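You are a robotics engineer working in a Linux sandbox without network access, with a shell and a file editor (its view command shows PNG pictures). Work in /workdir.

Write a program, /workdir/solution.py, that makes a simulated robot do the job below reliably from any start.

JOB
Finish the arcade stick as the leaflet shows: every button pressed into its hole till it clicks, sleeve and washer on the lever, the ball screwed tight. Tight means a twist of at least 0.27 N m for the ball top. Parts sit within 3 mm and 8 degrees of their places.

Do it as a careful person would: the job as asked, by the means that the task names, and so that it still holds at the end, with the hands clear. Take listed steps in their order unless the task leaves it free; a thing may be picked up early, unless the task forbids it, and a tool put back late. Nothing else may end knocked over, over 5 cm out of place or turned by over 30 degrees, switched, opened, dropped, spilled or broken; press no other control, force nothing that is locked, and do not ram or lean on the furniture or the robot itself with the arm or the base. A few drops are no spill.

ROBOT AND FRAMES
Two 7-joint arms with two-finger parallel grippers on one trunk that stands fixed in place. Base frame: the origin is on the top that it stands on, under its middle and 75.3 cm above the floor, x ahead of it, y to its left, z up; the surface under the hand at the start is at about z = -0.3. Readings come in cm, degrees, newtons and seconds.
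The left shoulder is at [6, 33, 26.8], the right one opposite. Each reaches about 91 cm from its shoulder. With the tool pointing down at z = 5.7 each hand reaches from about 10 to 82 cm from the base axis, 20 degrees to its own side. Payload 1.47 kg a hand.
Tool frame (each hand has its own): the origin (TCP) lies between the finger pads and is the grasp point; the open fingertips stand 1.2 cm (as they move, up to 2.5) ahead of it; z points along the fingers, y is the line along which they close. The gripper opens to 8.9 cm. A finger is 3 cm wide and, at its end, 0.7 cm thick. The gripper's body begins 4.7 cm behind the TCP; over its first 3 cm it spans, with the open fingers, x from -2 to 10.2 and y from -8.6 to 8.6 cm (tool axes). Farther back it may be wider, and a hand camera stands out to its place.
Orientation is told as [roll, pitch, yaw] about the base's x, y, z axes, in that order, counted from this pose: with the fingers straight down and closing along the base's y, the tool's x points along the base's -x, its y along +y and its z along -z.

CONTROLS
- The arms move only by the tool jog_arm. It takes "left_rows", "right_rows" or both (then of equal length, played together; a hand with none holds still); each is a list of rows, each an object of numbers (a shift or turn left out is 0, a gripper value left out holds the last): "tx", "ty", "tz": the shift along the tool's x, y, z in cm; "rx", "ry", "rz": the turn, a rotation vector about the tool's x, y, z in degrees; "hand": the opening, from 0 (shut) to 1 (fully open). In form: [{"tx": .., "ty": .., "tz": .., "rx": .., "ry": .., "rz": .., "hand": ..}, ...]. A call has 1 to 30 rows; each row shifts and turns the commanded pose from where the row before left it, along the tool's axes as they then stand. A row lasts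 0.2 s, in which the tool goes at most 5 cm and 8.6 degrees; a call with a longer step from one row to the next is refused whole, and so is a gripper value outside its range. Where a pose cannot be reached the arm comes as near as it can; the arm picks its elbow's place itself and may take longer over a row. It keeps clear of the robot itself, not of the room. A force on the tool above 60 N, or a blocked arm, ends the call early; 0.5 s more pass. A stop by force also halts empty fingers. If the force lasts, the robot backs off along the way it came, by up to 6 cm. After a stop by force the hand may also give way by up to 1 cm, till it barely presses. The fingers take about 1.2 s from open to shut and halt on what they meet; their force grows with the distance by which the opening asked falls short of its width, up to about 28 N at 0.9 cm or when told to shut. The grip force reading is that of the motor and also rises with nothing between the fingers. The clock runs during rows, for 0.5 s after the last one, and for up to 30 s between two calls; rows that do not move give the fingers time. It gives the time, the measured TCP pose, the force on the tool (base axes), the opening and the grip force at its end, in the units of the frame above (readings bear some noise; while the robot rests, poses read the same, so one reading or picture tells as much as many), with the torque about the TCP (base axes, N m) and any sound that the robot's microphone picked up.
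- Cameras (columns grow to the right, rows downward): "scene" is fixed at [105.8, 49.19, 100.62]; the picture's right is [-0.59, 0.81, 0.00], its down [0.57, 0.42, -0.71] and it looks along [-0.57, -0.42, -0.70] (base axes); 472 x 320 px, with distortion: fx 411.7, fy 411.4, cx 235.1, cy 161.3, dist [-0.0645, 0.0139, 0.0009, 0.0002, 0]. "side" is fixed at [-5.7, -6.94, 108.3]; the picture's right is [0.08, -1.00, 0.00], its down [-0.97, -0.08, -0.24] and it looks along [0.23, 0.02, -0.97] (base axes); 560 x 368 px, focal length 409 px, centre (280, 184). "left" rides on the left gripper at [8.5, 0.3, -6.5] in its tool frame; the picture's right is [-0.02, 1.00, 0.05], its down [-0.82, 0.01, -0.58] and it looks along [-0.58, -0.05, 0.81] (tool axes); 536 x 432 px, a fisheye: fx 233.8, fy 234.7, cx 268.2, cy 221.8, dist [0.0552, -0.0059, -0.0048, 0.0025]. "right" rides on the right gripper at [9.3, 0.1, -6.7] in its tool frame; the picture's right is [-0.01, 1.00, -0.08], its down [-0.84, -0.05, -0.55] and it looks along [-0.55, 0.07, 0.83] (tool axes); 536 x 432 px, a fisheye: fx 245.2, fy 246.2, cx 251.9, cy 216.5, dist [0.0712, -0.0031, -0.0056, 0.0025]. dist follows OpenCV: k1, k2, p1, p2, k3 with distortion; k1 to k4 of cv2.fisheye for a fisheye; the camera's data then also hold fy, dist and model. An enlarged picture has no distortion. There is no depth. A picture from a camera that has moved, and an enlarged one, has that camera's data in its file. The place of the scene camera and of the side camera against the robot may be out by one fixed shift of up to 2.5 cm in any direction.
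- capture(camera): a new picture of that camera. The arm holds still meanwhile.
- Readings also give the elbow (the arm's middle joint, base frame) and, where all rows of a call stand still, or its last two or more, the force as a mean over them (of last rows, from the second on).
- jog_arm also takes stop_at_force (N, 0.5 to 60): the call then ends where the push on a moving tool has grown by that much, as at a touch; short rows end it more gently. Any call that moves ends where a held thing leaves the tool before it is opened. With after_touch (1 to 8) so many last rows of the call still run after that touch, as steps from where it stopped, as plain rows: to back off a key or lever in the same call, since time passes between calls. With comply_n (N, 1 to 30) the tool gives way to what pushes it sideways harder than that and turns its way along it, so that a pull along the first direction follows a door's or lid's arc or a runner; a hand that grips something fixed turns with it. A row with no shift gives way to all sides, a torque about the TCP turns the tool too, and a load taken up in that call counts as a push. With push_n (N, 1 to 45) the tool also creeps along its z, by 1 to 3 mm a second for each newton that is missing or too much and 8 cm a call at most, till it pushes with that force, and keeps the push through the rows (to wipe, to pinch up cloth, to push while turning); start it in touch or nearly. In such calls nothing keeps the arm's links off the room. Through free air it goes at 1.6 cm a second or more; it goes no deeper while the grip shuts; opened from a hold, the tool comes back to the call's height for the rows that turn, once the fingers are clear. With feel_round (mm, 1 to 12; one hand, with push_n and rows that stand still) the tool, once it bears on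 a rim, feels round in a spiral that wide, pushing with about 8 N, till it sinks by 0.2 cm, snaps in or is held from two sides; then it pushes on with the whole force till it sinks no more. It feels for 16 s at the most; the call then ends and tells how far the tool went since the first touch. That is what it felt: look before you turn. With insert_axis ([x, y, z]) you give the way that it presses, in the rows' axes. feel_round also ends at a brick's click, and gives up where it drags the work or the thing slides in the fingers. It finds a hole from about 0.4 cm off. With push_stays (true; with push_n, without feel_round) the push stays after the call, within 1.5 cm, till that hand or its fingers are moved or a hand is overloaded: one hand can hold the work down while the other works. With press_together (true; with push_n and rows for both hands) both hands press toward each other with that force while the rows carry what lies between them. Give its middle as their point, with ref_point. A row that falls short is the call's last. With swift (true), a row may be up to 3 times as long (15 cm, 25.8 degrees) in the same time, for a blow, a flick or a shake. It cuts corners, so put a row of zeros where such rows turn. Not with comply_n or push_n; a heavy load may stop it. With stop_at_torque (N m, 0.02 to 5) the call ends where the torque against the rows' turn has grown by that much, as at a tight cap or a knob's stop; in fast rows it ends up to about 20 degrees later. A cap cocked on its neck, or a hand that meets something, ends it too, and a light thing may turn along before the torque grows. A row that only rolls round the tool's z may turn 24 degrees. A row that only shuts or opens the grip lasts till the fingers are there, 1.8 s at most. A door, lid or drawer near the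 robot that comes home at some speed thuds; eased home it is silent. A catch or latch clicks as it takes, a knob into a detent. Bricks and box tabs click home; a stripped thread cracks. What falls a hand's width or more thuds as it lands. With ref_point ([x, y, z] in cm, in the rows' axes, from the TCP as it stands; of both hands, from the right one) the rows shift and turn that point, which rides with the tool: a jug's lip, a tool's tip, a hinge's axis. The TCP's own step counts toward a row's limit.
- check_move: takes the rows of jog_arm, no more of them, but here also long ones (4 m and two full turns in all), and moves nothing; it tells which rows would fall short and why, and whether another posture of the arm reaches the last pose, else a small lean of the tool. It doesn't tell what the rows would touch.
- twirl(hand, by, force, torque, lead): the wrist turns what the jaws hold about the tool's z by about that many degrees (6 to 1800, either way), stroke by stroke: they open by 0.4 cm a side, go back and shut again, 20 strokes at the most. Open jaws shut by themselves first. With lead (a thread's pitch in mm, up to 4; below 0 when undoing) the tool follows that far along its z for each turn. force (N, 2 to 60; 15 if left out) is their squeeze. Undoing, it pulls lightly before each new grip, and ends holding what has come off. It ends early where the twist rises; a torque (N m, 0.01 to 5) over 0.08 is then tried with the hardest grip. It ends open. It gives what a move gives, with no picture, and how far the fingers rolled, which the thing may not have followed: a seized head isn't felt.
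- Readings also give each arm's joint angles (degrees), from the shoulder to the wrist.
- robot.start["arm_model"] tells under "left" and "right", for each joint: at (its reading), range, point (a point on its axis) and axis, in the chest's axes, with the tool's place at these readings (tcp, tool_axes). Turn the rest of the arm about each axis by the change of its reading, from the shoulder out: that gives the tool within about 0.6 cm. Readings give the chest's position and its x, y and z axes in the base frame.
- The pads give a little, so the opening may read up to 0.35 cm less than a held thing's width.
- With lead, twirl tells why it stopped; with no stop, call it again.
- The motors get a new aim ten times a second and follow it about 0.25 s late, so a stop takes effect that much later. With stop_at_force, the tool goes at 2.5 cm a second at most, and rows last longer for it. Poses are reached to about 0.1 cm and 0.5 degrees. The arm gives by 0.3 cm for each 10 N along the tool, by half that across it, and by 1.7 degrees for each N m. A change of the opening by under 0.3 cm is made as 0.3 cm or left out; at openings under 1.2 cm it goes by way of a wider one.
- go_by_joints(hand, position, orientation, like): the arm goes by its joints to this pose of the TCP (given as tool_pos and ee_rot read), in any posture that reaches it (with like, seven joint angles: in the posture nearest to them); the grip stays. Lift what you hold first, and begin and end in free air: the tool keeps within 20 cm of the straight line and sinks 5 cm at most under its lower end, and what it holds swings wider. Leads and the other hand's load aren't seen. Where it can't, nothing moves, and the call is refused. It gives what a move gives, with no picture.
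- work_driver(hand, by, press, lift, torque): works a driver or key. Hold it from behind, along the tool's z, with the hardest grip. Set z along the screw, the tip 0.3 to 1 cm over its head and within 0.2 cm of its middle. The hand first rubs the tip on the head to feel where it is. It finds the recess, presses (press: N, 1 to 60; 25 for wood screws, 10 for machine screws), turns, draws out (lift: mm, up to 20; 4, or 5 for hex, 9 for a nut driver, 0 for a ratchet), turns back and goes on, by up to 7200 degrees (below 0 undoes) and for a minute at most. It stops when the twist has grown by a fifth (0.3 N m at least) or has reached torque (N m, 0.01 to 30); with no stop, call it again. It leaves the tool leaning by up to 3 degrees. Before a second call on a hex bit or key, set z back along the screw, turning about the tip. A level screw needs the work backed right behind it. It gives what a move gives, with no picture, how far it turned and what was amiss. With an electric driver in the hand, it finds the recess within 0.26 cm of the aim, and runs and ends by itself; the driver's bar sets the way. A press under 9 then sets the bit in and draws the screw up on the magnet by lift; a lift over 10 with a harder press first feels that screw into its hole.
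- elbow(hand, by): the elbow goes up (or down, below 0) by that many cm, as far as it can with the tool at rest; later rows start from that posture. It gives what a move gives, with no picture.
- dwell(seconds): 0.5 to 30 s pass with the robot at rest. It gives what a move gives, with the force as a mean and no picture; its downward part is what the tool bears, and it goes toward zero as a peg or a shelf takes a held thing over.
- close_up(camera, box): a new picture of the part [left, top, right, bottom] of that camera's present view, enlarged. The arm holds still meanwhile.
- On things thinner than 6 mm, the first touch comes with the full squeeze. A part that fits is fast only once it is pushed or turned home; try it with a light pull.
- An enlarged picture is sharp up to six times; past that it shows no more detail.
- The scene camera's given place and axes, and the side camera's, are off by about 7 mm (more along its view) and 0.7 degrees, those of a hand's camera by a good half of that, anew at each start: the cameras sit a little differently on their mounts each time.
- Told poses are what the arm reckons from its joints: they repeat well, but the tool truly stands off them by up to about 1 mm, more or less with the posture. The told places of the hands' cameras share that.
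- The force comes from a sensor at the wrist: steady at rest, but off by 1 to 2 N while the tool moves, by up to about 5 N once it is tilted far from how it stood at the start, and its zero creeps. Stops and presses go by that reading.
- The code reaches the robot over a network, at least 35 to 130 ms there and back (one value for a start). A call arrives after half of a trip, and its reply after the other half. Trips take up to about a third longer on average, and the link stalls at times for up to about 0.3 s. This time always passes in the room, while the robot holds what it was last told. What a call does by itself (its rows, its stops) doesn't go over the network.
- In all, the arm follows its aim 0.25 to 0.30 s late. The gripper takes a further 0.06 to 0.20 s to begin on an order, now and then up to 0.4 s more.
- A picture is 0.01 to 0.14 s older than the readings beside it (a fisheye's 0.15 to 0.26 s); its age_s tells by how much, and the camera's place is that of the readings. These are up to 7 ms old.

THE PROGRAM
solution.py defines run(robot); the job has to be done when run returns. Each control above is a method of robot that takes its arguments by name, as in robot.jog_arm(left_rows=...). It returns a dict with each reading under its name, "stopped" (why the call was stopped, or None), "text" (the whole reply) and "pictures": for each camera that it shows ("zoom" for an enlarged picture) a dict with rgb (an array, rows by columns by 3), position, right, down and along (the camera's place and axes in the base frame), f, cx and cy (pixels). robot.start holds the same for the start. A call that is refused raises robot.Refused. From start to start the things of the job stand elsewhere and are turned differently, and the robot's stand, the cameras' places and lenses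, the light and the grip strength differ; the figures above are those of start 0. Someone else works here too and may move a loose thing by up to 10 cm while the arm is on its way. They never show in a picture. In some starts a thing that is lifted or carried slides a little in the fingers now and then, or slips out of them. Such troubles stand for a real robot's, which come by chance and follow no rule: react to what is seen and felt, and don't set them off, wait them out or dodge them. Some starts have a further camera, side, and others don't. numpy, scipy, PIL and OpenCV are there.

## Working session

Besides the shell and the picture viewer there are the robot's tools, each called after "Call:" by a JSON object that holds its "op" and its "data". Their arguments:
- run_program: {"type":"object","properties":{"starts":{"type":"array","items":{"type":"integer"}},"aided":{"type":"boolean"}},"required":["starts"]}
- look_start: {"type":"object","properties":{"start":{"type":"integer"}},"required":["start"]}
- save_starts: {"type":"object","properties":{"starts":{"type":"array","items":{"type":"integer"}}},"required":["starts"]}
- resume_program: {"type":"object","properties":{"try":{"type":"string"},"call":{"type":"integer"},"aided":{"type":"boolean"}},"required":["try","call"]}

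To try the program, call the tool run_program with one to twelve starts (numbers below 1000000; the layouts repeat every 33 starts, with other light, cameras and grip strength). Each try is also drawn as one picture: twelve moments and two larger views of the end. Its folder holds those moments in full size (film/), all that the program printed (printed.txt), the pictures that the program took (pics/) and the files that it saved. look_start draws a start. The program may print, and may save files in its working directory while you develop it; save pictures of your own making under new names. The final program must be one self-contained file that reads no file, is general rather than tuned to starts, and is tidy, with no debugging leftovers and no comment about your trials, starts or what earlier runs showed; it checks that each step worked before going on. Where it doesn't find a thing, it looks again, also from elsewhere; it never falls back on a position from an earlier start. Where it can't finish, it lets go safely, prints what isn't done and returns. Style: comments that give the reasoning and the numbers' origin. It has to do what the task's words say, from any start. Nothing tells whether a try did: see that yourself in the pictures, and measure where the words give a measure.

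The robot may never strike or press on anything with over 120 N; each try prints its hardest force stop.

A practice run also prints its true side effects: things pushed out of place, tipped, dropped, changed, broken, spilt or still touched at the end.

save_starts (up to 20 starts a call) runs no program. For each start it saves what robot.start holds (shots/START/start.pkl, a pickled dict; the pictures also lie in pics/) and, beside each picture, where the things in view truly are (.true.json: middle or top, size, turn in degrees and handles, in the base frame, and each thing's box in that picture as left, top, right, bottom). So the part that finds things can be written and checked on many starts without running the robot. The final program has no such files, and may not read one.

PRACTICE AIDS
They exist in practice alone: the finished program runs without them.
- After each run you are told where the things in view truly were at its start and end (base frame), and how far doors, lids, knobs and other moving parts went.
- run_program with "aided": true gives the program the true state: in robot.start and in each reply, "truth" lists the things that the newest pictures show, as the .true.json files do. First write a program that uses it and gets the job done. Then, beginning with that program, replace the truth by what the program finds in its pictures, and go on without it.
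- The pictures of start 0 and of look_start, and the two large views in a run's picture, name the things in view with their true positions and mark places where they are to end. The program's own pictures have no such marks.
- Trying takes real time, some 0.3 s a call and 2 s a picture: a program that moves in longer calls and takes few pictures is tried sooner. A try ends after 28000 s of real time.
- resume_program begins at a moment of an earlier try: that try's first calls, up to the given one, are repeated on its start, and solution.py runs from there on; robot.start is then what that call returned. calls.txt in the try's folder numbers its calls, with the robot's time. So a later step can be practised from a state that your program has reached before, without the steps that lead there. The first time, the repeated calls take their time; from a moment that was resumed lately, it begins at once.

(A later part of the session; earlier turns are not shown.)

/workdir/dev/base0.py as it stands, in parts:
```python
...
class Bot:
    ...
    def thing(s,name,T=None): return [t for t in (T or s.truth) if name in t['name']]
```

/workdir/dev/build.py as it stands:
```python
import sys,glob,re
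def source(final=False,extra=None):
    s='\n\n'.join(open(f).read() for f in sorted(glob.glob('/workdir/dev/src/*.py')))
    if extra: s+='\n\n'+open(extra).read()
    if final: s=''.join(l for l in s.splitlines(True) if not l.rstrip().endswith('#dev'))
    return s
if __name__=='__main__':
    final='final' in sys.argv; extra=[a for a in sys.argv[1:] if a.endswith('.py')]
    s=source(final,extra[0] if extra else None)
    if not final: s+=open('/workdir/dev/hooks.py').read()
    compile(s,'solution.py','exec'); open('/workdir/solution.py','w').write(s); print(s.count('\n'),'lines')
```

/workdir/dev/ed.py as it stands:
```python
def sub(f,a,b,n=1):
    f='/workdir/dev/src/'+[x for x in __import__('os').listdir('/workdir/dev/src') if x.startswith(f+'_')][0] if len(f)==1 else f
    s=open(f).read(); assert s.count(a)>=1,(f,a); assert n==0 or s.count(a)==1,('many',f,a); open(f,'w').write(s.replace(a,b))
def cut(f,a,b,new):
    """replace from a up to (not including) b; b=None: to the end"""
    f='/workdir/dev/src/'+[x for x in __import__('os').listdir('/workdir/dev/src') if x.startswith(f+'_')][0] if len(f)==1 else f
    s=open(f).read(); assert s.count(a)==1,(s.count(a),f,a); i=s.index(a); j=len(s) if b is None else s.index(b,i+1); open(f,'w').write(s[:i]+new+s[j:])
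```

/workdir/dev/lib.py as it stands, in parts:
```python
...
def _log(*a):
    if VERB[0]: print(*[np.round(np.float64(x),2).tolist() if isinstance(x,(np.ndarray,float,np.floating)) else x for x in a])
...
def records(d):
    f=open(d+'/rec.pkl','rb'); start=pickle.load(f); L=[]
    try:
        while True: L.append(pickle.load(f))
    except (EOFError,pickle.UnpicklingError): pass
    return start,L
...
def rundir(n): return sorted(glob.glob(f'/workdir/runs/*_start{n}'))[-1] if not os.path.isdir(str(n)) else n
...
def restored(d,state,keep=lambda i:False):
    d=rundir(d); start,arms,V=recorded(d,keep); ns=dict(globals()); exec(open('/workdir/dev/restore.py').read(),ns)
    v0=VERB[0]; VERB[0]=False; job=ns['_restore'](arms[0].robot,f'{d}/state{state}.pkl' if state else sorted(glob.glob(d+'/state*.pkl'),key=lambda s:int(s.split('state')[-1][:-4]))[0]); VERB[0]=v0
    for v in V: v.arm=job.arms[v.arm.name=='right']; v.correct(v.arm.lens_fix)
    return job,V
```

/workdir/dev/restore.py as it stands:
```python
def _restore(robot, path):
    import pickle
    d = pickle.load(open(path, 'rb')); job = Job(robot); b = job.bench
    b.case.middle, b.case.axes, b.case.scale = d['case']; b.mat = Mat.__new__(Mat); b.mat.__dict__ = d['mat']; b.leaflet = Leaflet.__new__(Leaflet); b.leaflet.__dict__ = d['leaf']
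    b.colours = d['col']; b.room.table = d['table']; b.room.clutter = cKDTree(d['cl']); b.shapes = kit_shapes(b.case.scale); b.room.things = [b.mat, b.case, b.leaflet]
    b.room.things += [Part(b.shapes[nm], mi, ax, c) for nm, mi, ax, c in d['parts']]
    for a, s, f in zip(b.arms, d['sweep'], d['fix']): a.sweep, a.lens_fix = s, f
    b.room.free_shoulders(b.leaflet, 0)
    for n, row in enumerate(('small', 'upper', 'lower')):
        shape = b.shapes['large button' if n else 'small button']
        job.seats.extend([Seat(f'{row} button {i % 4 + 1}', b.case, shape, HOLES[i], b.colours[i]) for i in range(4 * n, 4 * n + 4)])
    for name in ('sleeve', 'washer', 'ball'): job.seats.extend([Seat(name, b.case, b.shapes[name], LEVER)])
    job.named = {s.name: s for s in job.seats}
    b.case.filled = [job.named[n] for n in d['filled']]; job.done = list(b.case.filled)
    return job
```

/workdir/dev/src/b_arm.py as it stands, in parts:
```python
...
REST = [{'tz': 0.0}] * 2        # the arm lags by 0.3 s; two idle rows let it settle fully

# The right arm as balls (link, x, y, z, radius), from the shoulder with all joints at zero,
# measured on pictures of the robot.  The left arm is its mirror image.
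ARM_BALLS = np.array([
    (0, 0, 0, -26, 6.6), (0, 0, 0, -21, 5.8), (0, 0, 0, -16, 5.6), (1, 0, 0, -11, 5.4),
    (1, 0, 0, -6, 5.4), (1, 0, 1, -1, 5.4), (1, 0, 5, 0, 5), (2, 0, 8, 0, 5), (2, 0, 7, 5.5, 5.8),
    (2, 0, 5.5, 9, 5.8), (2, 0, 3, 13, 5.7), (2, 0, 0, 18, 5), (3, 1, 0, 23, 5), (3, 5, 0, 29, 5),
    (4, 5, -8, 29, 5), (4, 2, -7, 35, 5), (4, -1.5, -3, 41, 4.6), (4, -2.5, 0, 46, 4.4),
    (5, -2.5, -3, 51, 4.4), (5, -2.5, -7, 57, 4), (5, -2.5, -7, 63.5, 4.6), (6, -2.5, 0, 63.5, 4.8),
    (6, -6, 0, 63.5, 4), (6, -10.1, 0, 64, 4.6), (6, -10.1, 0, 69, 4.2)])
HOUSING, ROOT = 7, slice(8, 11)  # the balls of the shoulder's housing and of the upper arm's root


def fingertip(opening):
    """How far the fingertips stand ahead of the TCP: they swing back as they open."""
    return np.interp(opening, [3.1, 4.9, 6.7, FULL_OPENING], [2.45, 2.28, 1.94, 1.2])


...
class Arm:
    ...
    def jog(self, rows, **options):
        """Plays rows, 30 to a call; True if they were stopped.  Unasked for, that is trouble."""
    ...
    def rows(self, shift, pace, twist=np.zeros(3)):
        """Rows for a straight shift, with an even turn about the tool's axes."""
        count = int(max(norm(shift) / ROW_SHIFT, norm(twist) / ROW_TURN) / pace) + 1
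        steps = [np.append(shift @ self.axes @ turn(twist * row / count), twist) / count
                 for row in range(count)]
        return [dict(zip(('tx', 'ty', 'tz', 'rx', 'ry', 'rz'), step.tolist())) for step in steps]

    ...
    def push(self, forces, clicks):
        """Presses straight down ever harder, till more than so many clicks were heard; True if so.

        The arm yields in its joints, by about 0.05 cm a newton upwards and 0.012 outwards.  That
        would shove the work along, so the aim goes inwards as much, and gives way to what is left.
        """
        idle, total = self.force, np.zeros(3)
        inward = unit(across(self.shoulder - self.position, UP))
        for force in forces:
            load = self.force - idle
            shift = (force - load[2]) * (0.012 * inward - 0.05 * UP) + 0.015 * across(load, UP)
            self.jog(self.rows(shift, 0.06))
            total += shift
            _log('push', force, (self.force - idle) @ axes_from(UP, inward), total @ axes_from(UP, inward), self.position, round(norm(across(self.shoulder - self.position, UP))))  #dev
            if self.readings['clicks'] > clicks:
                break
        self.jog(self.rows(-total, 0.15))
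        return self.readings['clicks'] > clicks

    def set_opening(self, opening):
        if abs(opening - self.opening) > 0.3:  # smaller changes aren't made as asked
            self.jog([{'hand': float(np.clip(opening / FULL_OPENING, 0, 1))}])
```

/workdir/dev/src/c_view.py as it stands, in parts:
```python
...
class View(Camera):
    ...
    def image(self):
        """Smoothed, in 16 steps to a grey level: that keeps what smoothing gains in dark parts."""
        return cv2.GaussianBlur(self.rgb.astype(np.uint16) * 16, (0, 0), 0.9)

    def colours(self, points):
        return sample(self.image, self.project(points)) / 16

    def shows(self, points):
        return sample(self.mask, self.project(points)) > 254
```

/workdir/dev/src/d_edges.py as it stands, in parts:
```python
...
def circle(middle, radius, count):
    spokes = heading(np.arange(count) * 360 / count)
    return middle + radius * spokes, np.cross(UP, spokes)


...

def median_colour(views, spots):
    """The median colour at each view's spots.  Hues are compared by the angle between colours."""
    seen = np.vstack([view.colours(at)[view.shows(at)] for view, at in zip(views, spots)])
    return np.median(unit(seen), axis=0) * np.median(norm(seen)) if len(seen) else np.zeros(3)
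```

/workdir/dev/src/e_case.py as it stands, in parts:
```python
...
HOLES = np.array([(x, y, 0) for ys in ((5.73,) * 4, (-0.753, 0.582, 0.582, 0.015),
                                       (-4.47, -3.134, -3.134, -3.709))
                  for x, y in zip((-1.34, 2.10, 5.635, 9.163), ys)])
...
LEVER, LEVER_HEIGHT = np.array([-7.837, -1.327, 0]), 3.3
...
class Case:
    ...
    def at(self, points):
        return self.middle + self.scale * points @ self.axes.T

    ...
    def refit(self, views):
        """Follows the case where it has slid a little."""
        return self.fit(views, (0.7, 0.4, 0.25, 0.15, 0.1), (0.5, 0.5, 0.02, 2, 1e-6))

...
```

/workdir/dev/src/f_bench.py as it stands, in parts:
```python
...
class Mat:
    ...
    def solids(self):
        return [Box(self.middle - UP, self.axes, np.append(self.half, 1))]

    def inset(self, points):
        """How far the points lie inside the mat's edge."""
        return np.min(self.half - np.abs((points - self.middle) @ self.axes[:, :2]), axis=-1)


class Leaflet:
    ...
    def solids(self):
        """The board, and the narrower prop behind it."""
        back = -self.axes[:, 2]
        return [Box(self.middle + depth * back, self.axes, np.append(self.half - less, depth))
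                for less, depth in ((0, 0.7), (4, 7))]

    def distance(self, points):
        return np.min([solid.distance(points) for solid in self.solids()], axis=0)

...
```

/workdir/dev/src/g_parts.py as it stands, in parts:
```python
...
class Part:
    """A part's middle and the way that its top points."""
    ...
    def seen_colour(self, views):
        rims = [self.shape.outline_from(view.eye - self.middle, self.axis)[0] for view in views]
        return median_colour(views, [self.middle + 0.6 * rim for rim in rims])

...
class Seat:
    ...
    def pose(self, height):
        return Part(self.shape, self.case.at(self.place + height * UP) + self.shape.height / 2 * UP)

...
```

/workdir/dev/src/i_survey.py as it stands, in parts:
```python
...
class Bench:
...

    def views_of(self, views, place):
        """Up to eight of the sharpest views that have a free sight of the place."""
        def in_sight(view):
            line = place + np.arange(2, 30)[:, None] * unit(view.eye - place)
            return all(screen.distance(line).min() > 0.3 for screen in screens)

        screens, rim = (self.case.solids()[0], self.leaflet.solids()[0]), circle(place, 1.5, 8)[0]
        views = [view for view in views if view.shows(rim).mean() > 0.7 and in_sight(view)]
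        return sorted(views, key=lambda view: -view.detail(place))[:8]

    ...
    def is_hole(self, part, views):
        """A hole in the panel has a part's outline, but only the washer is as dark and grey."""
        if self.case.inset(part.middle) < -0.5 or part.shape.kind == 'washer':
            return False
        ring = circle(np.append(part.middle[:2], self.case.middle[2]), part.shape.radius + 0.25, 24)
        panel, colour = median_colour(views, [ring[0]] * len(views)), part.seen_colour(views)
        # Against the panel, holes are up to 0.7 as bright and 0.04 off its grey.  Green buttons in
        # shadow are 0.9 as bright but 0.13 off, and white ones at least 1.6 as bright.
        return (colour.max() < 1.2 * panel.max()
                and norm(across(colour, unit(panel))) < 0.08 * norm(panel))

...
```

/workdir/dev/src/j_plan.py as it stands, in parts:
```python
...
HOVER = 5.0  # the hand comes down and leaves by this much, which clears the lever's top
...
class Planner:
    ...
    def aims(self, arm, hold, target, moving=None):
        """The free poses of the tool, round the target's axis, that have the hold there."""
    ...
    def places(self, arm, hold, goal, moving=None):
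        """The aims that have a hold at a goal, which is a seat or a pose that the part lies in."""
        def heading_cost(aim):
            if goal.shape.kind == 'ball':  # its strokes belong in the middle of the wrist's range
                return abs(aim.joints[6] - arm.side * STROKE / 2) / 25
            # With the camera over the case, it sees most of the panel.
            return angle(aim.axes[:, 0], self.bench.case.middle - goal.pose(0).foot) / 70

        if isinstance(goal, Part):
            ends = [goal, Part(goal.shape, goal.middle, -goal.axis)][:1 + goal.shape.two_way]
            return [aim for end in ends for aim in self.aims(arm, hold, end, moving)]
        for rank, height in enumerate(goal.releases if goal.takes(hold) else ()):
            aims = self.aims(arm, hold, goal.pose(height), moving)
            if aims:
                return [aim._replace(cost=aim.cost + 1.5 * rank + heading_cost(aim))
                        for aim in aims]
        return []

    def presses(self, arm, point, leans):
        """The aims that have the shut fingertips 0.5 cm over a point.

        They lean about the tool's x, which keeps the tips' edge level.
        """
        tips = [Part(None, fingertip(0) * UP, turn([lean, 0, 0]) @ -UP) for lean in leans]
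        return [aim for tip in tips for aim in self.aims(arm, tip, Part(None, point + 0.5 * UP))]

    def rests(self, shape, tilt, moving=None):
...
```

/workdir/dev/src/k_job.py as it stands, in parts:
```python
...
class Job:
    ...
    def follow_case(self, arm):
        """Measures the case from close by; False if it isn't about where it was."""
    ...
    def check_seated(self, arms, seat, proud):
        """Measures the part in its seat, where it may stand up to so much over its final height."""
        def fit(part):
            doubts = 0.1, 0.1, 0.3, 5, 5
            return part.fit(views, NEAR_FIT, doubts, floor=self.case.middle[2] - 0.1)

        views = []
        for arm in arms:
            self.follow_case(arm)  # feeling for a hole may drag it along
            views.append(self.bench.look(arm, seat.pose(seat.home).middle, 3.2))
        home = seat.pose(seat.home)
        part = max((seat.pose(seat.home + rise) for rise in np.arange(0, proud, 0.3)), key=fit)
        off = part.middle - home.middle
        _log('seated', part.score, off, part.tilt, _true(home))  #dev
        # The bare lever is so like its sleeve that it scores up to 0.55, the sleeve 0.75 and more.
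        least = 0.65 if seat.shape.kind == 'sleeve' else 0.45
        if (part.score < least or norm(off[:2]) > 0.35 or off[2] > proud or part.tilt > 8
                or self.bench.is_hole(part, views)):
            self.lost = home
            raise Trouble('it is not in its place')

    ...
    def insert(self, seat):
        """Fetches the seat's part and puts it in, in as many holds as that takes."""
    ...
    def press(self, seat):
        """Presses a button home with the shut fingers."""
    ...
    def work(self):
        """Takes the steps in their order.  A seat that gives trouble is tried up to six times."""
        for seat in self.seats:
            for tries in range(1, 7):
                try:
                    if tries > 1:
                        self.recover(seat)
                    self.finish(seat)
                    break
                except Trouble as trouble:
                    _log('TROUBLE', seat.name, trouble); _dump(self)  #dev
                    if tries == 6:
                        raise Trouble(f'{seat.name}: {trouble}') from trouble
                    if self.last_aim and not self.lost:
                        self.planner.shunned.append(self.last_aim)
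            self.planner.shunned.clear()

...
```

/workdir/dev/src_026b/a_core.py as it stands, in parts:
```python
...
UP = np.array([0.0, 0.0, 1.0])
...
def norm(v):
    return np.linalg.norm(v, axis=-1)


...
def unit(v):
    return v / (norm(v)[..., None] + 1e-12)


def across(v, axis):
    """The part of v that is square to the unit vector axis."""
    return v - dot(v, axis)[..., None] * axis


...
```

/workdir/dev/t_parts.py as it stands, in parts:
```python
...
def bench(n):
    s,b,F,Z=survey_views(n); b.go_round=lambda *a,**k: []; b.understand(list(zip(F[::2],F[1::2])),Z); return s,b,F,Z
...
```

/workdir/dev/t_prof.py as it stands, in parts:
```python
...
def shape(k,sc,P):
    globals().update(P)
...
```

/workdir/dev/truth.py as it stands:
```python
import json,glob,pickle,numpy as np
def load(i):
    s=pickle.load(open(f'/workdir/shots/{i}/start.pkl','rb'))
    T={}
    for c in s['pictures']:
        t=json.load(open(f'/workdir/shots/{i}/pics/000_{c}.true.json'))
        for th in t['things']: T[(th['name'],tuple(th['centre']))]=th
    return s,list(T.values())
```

View /workdir/dev/m.png

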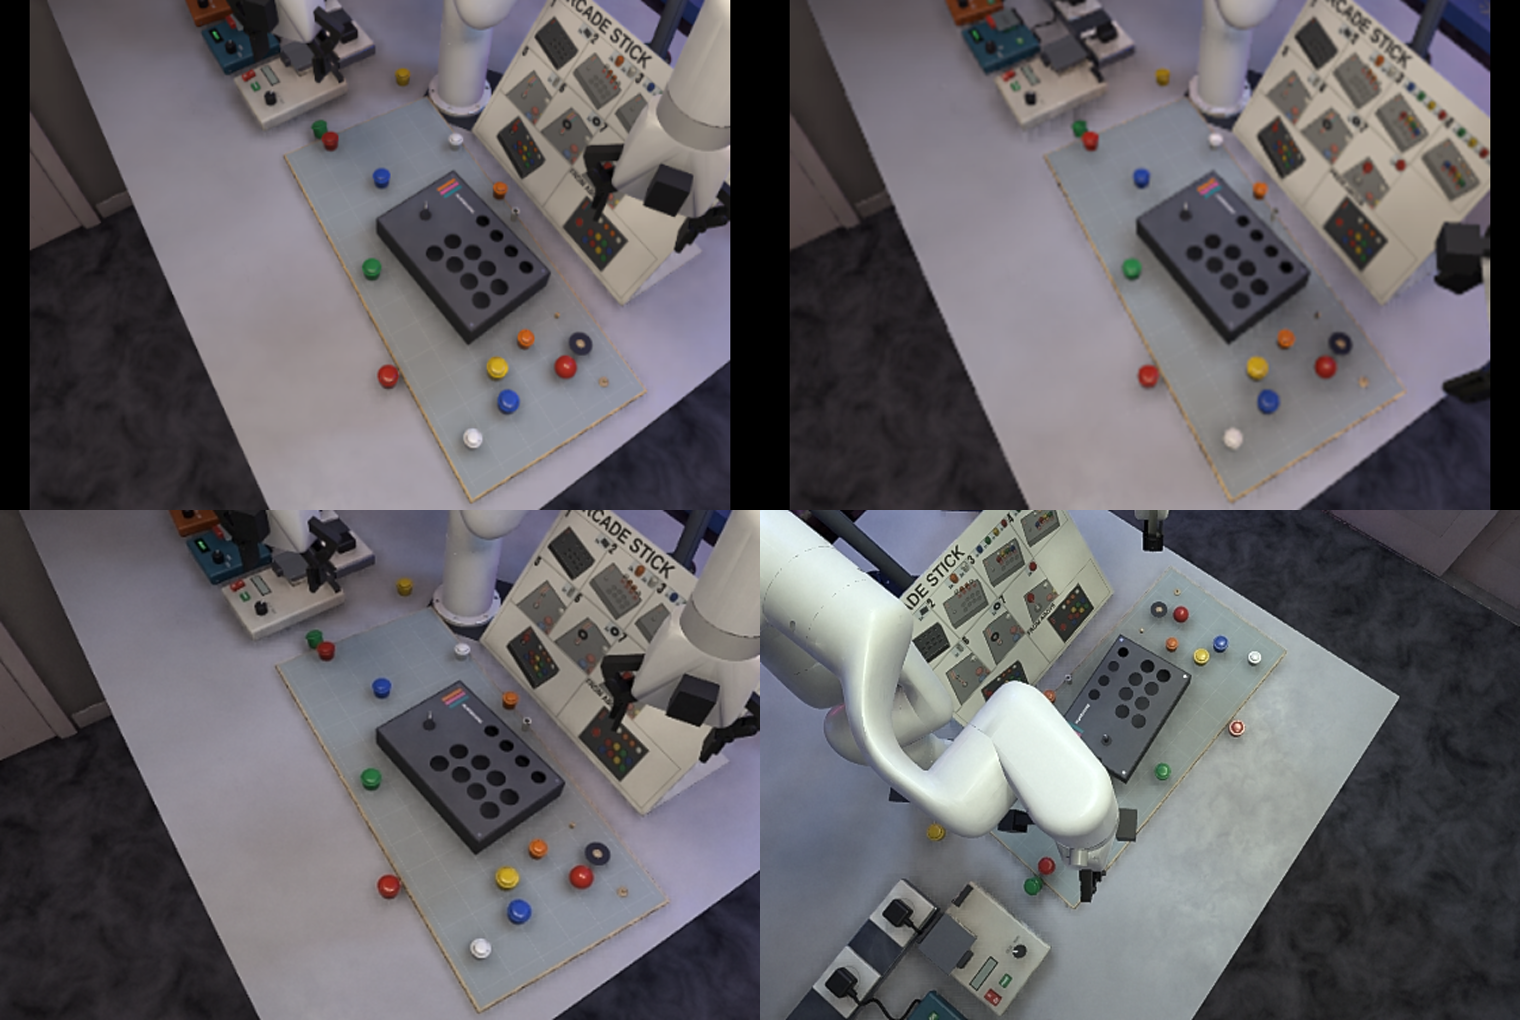

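```bash
cd /workdir/dev; export OMP_NUM_THREADS=1; cat > /tmp/e.py <<'EOF'
import sys; sys.path.insert(0,'/workdir/dev')
from ed import *
cut('b',"# The right arm as balls","def fingertip","""# The right arm as balls (link, x, y, z, radius), from the shoulder with all joints at zero,
# measured on pictures of the robot.  The left arm is its mirror image.  The back of the upper arm
# has 2 cm to spare, as it swings over the leaflet's corner, which the cameras see poorly.
ARM_BALLS = np.array([
    (0, 0, 0, -26, 6.6), (0, 0, 0, -21, 5.8), (0, 0, 0, -16, 5.6),
    (1, 0, 0, -11, 5.4), (1, 0, 0, -6, 5.4), (1, 0, 1, -1, 5.4), (1, 0, 5, 0, 5),
    (2, 0, 8, 0, 5), (2, 0, 7, 5.5, 5.8), (2, 0, 5.5, 9, 5.8), (2, -2, 5.5, 9.5, 5.8),
    (2, 0, 3, 13, 5.7), (2, 0, 0, 18, 5), (3, 1, 0, 23, 5), (3, 5, 0, 29, 5),
    (4, 5, -8, 29, 5), (4, 2, -7, 35, 5), (4, -1.5, -3, 41, 4.6), (4, -2.5, 0, 46, 4.4),
    (5, -2.5, -3, 51, 4.4), (5, -2.5, -7, 57, 4), (5, -2.5, -7, 63.5, 4.6),
    (6, -2.5, 0, 63.5, 4.8), (6, -6, 0, 63.5, 4), (6, -10.1, 0, 64, 4.6), (6, -10.1, 0, 69, 4.2)])
HOUSING, ROOT = 7, slice(8, 12)  # the balls of the shoulder's housing and of the upper arm's root


""")
sub('b',"""            self.jog(self.rows(shift, 0.06))
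            total += shift
""","""            try:
                self.jog(self.rows(shift, 0.06))
            except Trouble:
                # Far out, the arm yields so much that it counts as blocked, and lets off.  The
                # robot's own push is spared that, though it may shove the work by a cm.
                if self.readings['clicks'] == clicks:
                    self.jog(REST * 8, push_n=45)
                _log('BLOCKED', self.force - idle, self.position)  #dev
                break
            total += shift
""")
sub('d','''def median_colour(views, spots):
    """The median colour at each view's spots.  Hues are compared by the angle between colours."""
    seen = np.vstack([view.colours(at)[view.shows(at)] for view, at in zip(views, spots)])
''','''def median_colour(views, spots, share=1.0):
    """The median colour at each view's spots, or at the darkest share of them.

    Hues are compared by the angle between such colours.
    """
    seen = np.vstack([view.colours(at)[view.shows(at)] for view, at in zip(views, spots)])
    seen = seen[np.argsort(norm(seen))[:round(share * len(seen))]]
''')
cut('i','''    def views_of(self''','''        return sorted(views, key=lambda view: -view.detail''','''    def in_sight(self, place, eyes):
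        """For each eye, whether neither the case nor the leaflet hides the place."""
        lines = place + np.arange(2, 30)[:, None] * unit(eyes - place)[..., None, :]
        gaps = [thing.solids()[0].distance(lines) for thing in (self.case, self.leaflet)]
        return np.min(gaps, axis=(0, -1)) > 0.3

    def views_of(self, views, place):
        """Up to eight of the sharpest views that have a free sight of the place."""
        views = [view for view in views if view.shows(circle(place, 1.5, 8)[0]).mean() > 0.7
                 and self.in_sight(place, view.eye)]
''')
cut('i','''        if self.case.inset(part.middle) < -0.5 or part.shape.kind == 'washer':''','''        # Against the panel''','''        holes = self.case.at(np.vstack([HOLES, LEVER]))
        if norm(across(holes - part.middle, UP)).min() > 2 or part.shape.kind == 'washer':
            return False
        ring = circle(np.append(part.middle[:2], self.case.middle[2]), part.shape.radius + 0.25, 24)
        panel = median_colour(views, [ring[0]] * len(views), 0.5)  # buttons may cover half of it
        colour = part.seen_colour(views)
''')
sub('i','''"""A hole in the panel has a part's outline, but only the washer is as dark and grey."""''','''"""A hole, or the lever, has a part's outline; but unlike a button it is dark and grey."""''')
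sub('k',"""                or self.bench.is_hole(part, views)):
""","""                or seat.shape.kind == 'button' and self.bench.is_hole(part, views)):
""")
sub('j',"""            return [aim for end in ends for aim in self.aims(arm, hold, end, moving)]
""","""            aims = [aim for end in ends for aim in self.aims(arm, hold, end, moving)]
            # The camera has to see the part from above it, to measure it.
            eyes = [aim.position + HOVER * aim.way + aim.axes @ arm.eye for aim in aims]
            hidden = ~self.bench.in_sight(goal.middle, np.reshape(eyes, (-1, 3)))
            return [aim._replace(cost=aim.cost + more) for aim, more in zip(aims, 6 * hidden)]
""")
sub('j',"""        They lean about the tool's x, which keeps the tips' edge level.
""","""        They lean about the tool's x, which keeps the tips' edge level.  From 60 cm out, an arm
        yields too much to press well.
""")
sub('j',"""        return [aim for tip in tips for aim in self.aims(arm, tip, Part(None, point + 0.5 * UP))]
""","""        strain = max(norm(across(point - arm.shoulder, UP)) - 60, 0) / 1.5
        return [aim._replace(cost=aim.cost + strain)
                for tip in tips for aim in self.aims(arm, tip, Part(None, point + 0.5 * UP))]
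""")
sub('k',"""                    if self.last_aim and not self.lost:
""","""                    if self.last_aim and (tries > 1 or not self.lost):  # one loss may be chance
""")
EOF
python3 /tmp/e.py; cat > t_hole.py <<'EOF'
from lib import *
def vals(b,part,views):
    ring = circle(np.append(part.middle[:2], b.case.middle[2]), part.shape.radius + 0.25, 24)
    panel = median_colour(views, [ring[0]] * len(views), 0.5); colour = part.seen_colour(views)
    return colour.max()/max(panel.max(),1), norm(across(colour, unit(panel)))/max(norm(panel),1)
for n in sys.argv[1:]:
    d=rundir(n); log=open(d+'/log.txt').read(); import re
    seated=[int(m) for m in re.findall(r'\[(\d+)\] seated 0\.[7-9]',log)]; done=[int(m) for m in re.findall(r'\[(\d+)\] DONE',log)]
    job,V=restored(n,0,lambda i:i in seated or i+1 in seated); b=job.bench; V={v.call:v for v in V}; B=[];H=[]
    for c in seated:
        k=sum(x<c for x in done)
        if k>11 or c-1 not in V: continue
        b.case.filled=job.seats[:k]; b.case.refit([V[c-1]])
        s=job.seats[k]; B.append((*vals(b,s.pose(s.home+0.22),[V[c]]),k))
        for s in job.seats[k+1:12]:
            p=s.pose(s.home-0.2)
            if V[c-1].shows(circle(p.middle,2,12)[0]).all(): H.append(vals(b,p,[V[c-1]]))
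    B,H=np.array(B),np.array(H); m=np.maximum(B[:,0]/1.2,B[:,1]/.08)
    print(n,'buttons',B[np.argsort(m)[:3]].round(2).tolist(),'holes',len(H),H.max(axis=0).round(3),np.percentile(H[:,1],90).round(3),flush=True)
EOF
python3 t_hole.py 48 56 92 3029 3027 3015 3025 3031 3010 3023
```

```text
48 buttons [[2.23, 0.15, 3.0], [2.85, 0.24, 0.0], [1.47, 0.46, 6.0]] holes 49 [0.58 0.05] 0.032
56 buttons [[2.23, 0.17, 3.0], [2.62, 0.24, 0.0], [1.31, 0.38, 6.0]] holes 50 [0.6  0.04] 0.025
92 buttons [[1.52, 0.18, 3.0], [2.33, 0.26, 0.0], [1.41, 0.4, 11.0]] holes 46 [0.69 0.06] 0.03
3029 buttons [[1.11, 0.12, 3.0], [2.11, 0.08, 3.0], [2.42, 0.23, 0.0]] holes 57 [0.72 0.04] 0.023
3027 buttons [[2.18, 0.17, 3.0], [2.56, 0.25, 0.0], [1.11, 0.3, 6.0]] holes 55 [0.6  0.03] 0.022
3015 buttons [[2.12, 0.14, 3.0], [2.69, 0.23, 0.0], [1.28, 0.35, 6.0]] holes 48 [0.7  0.03] 0.024
3025 buttons [[2.42, 0.25, 0.0], [1.97, 0.26, 3.0], [1.41, 0.38, 6.0]] holes 50 [0.64 0.04] 0.026
3031 buttons [[2.02, 0.08, 3.0], [2.79, 0.24, 0.0], [1.25, 0.33, 6.0]] holes 52 [0.6  0.05] 0.028
3010 buttons [[2.78, 0.19, 0.0], [1.3, 0.28, 11.0], [1.24, 0.29, 6.0]] holes 43 [0.62 0.03] 0.023
3023 buttons [[1.92, 0.1, 3.0], [2.86, 0.21, 0.0], [1.15, 0.28, 6.0]] holes 53 [0.64 0.03] 0.023
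```

```bash
cd /workdir/dev; export OMP_NUM_THREADS=1; cat > /tmp/e.py <<'EOF'
import sys; sys.path.insert(0,'/workdir/dev')
from ed import *
cut('i',"        # Against the panel, holes","        return (colour.max()","""        # Against the panel, holes are up to 0.7 as bright and 0.06 off its grey.  Green buttons in
        # shadow are hardly brighter than it but 0.25 off, and white ones about twice as bright.
""")
EOF
python3 /tmp/e.py; ls ../runs/029_start3015/state*; cat restore.py > x1.py; cat >> x1.py <<'EOF'
def run(robot):
    job = _restore(robot, '/workdir/runs/029_start3015/state571.pkl')
    job.arms = job.arms[1:]
    job.press(job.named['lower button 4'])
    job.follow_case(job.arms[0])
EOF
python3 build.py x1.py
```

```text
../runs/029_start3015/state201.pkl
../runs/029_start3015/state545.pkl
../runs/029_start3015/state571.pkl
2485 lines
```

Call:
{"op": "resume_program", "data": {"try": "029_start3015", "call": 598}}

```text
start 3015: the program ran to its end; ended at 839 s after 17 calls; force stops 0; side effects: none; picture: runs/030_start3015/film.png
truly, at the start (base frame, cm): arcade stick case middle [54.2, 9.1, 4.1], turned 109.0 degrees; shaft sleeve middle [66.2, 29.8, 1.3], turned 64.0 degrees; dust washer middle [44.4, 31.2, 1.4], turned 83.0 degrees; large red pushbutton middle [53.4, -28.4, 0.5], turned -14.0 degrees; large yellow pushbutton middle [65.2, 44.0, 1.5], turned -28.0 degrees; large green pushbutton middle [79.5, -4.8, 0.5], turned 90.0 degrees; large blue pushbutton middle [57.4, 28.0, 1.5], turned -153.0 degrees; large blue pushbutton middle [65.2, -15.0, 1.5], turned 83.0 degrees; large red pushbutton middle [48.6, -20.1, 1.5], turned 94.0 degrees; large yellow pushbutton middle [69.2, 5.4, 1.5], turned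 -140.0 degrees; large green pushbutton middle [67.2, 18.5, 1.5], turned 150.0 degrees; small white pushbutton middle [71.8, -3.9, 1.5], turned 120.0 degrees; small orange pushbutton middle [51.0, 32.1, 1.5], turned -158.0 degrees; small orange pushbutton middle [36.7, 32.7, 0.5], turned -18.0 degrees; small white pushbutton middle [43.6, -24.1, 0.5], turned 106.0 degrees; ball top middle [38.3, 42.8, 0.8], turned -153.0 degrees
truly, at the end (base frame, cm): arcade stick case middle [54.3, 9.1, 4.1], turned 109.0 degrees; shaft sleeve middle [66.3, 29.8, 1.3], turned 64.0 degrees; dust washer middle [44.5, 31.2, 1.4], turned 83.0 degrees; large red pushbutton middle [55.5, 8.1, 4.1], turned 59.0 degrees; large yellow pushbutton middle [55.6, 15.7, 4.1], turned -40.0 degrees; large green pushbutton middle [55.0, 19.3, 4.1], turned 69.0 degrees; large blue pushbutton middle [51.3, 18.1, 4.1], turned -131.0 degrees; large blue pushbutton middle [59.2, 9.3, 4.1], turned 145.0 degrees; large red pushbutton middle [56.7, 12.2, 4.1], turned 106.0 degrees; large yellow pushbutton middle [53.1, 11.0, 4.1], turned 142.0 degrees; large green pushbutton middle [51.9, 14.4, 4.1], turned 160.0 degrees; small white pushbutton middle [49.2, 5.9, 4.1], turned 144.0 degrees; small orange pushbutton middle [48.1, 9.3, 4.1], turned -136.0 degrees; small orange pushbutton middle [46.9, 12.7, 4.1], turned 31.0 degrees; small white pushbutton middle [45.7, 16.2, 4.1], turned -161.0 degrees; ball top middle [38.3, 42.8, 0.8], turned -153.0 degrees
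CRASH : _run(_Rec(robot))
         ~~~~^^^^^^^^^^^^^
  File "solution.py", line 2441, in run
    job.press(job.named['lower button 4'])
    ~~~~~~~~~^^^^^^^^^^^^^^^^^^^^^^^^^^^^^
  File "solution.py", line 2309, in press
    raise Trouble('it did not click home')
<run_path>.Trouble: it did not click home
```

```bash
cd /workdir/dev; head -14 ../runs/030_start3015/log.txt | cut -c1-220; cat > /tmp/t.py <<'EOF'
import sys; sys.path.insert(0,'/workdir/dev')
from lib import *
start,L=records('/workdir/runs/030_start3015')
for i,(n,k,r,dt,w) in enumerate(L):
    if n=='jog_arm': print(i+1,{a:b for a,b in k.items() if 'rows' not in a},r['time_s'],r['right_tool_pos'],r['right_ee_rot'],r['right_wrist_force'],r['right_torque'],r['right_joint angles'],r['stopped'])
EOF
python3 /tmp/t.py
```

```text
[2] sweep left 16.9 [-12.0, 120.0] -0.17 -32.0
[2] sweep right -61.1 [-120.0, 120.0] 12.82 -56.0
[9] push 16 [-0.13, 0.57, 7.5] [-0.0, 0.19, -0.8] [54.92, 18.77, 7.94] 71
[10] push 26 [-0.33, 3.4, 17.4] [-0.0, 0.42, -1.72] [54.9, 18.76, 7.93] 71
[11] push 35 [-0.24, 3.9, 26.6] [-0.01, 0.68, -2.6] [54.89, 18.74, 7.92] 71
[12] push 43 [0.32, 6.5, 35.3] [-0.01, 0.94, -3.42] [54.88, 18.72, 7.92] 71
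[13]   < jog_arm 831.8 stopped in row 3 (right hand): the arm was blocked (hand on something outside); the commanded pose is now the measured o []
[14] BLOCKED [-14.8, -20.1, 39.1] [55.32, 19.24, 7.94]
[15] press False 0.27 11.91 [-0.3, -0.2, 0.4]
[17] case 0.94 [0.05, 0.1, 0.03]
[17] Traceback (most recent call last):
  File "solution.py", line 2483, in run
    try: _run(_Rec(robot))
         ~~~~^^^^^^^^^^^^^
4 {} 814.3 [15.3, -52.91, 66.82] [-0.2, 14.8, 115.0] [-0.4, -0.2, 0.6] [0.04, -0.03, 0.03] [-61.1, -19.5, -1.6, 54.1, -1.2, 130.5, 1.3] None
6 {} 820.1 [54.95, 17.93, 13.23] [-10.1, 0.0, -179.9] [-0.5, -0.1, 0.3] [0.0, -0.04, 0.0] [43.9, 48.4, 0.3, 63.6, 8.1, 61.2, 40.5] None
7 {} 821.7 [54.92, 18.77, 9.48] [-10.1, 0.0, -179.9] [-0.5, -0.1, 0.3] [0.01, -0.06, 0.0] [44.3, 52.2, 0.5, 63.2, 8.1, 57.7, 40.6] None
8 {'stop_at_force': 8} 824.7 [54.92, 18.77, 7.95] [-10.1, -0.1, -179.9] [-1.1, -0.8, 1.9] [-0.02, -0.04, 0.01] [44.3, 53.4, 0.6, 63.7, 8.1, 56.2, 40.4] stopped in row 12 (right hand): the force on the tool changed by as much as was asked; the commanded pose now lies on the row's line, as far along as the tool got
9 {} 826.0 [54.92, 18.77, 7.94] [-10.1, 0.2, -180.0] [-1.4, -1.3, 9.4] [-0.01, -0.02, 0.03] [44.4, 53.1, 0.5, 64.2, 8.0, 55.6, 40.5] None
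10 {} 827.4 [54.9, 18.76, 7.93] [-10.5, 0.6, -180.0] [-3.2, -3.5, 19.3] [-0.05, 0.02, 0.04] [44.3, 52.6, 0.6, 65.3, 8.1, 54.6, 40.4] None
11 {} 828.8 [54.89, 18.74, 7.92] [-11.0, 1.0, -180.0] [-3.6, -3.8, 28.5] [-0.06, 0.06, 0.04] [44.3, 52.0, 0.7, 66.7, 8.2, 53.2, 40.1] None
12 {} 830.1 [54.88, 18.72, 7.92] [-11.3, 1.2, -180.0] [-5.8, -5.3, 37.2] [-0.1, 0.13, 0.03] [44.2, 51.5, 0.8, 67.7, 8.3, 52.3, 39.9] None
13 {} 831.8 [54.84, 18.6, 7.96] [-11.7, 1.5, 180.0] [-0.5, -0.2, 0.8] [-0.01, -0.05, 0.0] [44.0, 50.7, 1.0, 69.1, 8.3, 51.2, 39.8] stopped in row 3 (right hand): the arm was blocked (hand on something outside); the commanded pose is now the measured one
14 {'push_n': 45} 835.6 [55.32, 19.24, 7.94] [-12.1, 1.5, -179.9] [-15.9, -20.9, 41.0] [-0.46, 0.71, 0.14] [43.9, 52.6, 1.2, 66.0, 8.4, 52.2, 39.7] None
15 {} 837.4 [55.57, 20.04, 8.23] [-11.8, 1.6, 179.8] [-0.3, -0.2, 0.4] [0.02, -0.02, -0.01] [44.5, 54.6, 1.0, 61.9, 7.8, 54.3, 41.0] None
16 {} 839.1 [55.58, 20.02, 13.25] [-11.8, 1.7, 179.8] [-0.4, 0.1, 0.4] [-0.02, -0.04, 0.01] [44.4, 51.5, 0.9, 59.0, 7.4, 60.2, 41.8] None
```

```bash
cd /workdir/dev; export OMP_NUM_THREADS=1; cat > /tmp/e.py <<'EOF'
import sys; sys.path.insert(0,'/workdir/dev')
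from ed import *
cut('b',"""            except Trouble:
                # Far out""","            total += shift","""            except Trouble:  # far out, the arm yields so much under 40 N that it counts as blocked
                if self.readings['clicks'] == clicks:
                    raise
                return True
""")
EOF
python3 /tmp/e.py; python3 build.py; timeout 550 python3 t_plan.py 56 3008 3004
```

```text
2460 lines
sweep left -44.0 [-46.0, 120.0] -1.26 -80.0
sweep right 26.9 [-120.0, 120.0] 11.43 -34.0
start 56
   1 [ 79. -20.   1.] 0 right lam 8 [0. 0. 2.] cost 2.1 1.9 lean 8 -> seat 1.7s
   6 [ 77. -13.   1.] 0 right lam 8 [0.   0.   1.65] cost 2.0 3.8 lean 8 -> seat 1.1s
   11 [72. -3.  2.] 0 right lam 8 [0. 0. 2.] cost 1.0 3.5 lean 8 -> seat 3.8s
   sleeve [44. -3.  2.] 0 right lam 0 [0.   0.   2.05] cost 5.0 0.1 lean 0 -> seat 5.4s
sweep left 94.6 [-48.0, 120.0] -1.34 -76.0
sweep right 42.4 [-120.0, 120.0] 17.52 -46.0
start 3008
   0 [ 50. -20.   1.] 178 right lam 142 [-1.1  0.   2. ] cost 6.5 2.1 lean 35 -> (array([56., -5.,  2.]), 137) 60.7s
   2 [ 81. -17.   1.] 0 right lam 23 [0. 0. 2.] cost 6.2 5.2 lean 23 -> seat 4.8s
   4 [ 50. -15.   1.] 83 left lam 60 [-0.7  0.   2. ] cost 7.2 12.6 lean 23 -> (array([56., -5.,  2.]), 0) 18.6s
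   6 [73. -8.  2.] 0 right lam 15 [0. 0. 2.] cost 1.6 2.7 lean 15 -> seat 2.9s
   9 [ 69. -19.   1.] 0 right lam 15 [0. 0. 2.] cost 2.3 4.2 lean 15 -> seat 5.6s
sweep left 3.5 [-120.0, 120.0] 6.46 18.0
sweep right 3.6 [-120.0, 120.0] 15.61 -42.0
start 3004
   0 [74.  7.  2.] 0 left lam 8 [0.   0.   1.65] cost 1.1 2.0 lean 8 -> seat 0.5s
   7 [50. -8.  1.] 81 left lam 60 [0.   0.   1.64] cost 2.4 10.6 lean 21 -> (array([55.,  1.,  2.]), 0) 10.5s
   8 [80. 16.  1.] 0 left lam 15 [0.   0.   1.99] cost 2.1 1.9 lean 15 -> seat 1.4s
   10 [16. 40.  1.] 0 left lam 30 [0.   0.   1.99] cost 6.0 5.4 lean 30 -> seat 3.8s
   sleeve [27. 38.  2.] 0 left lam 8 [0.   0.   2.05] cost 3.8 1.5 lean 8 -> seat 1.6s
   washer [25. 42.  2.] 0 left lam 8 [0.   0.   1.84] cost 3.0 0.8 lean 8 -> seat 0.9s
```

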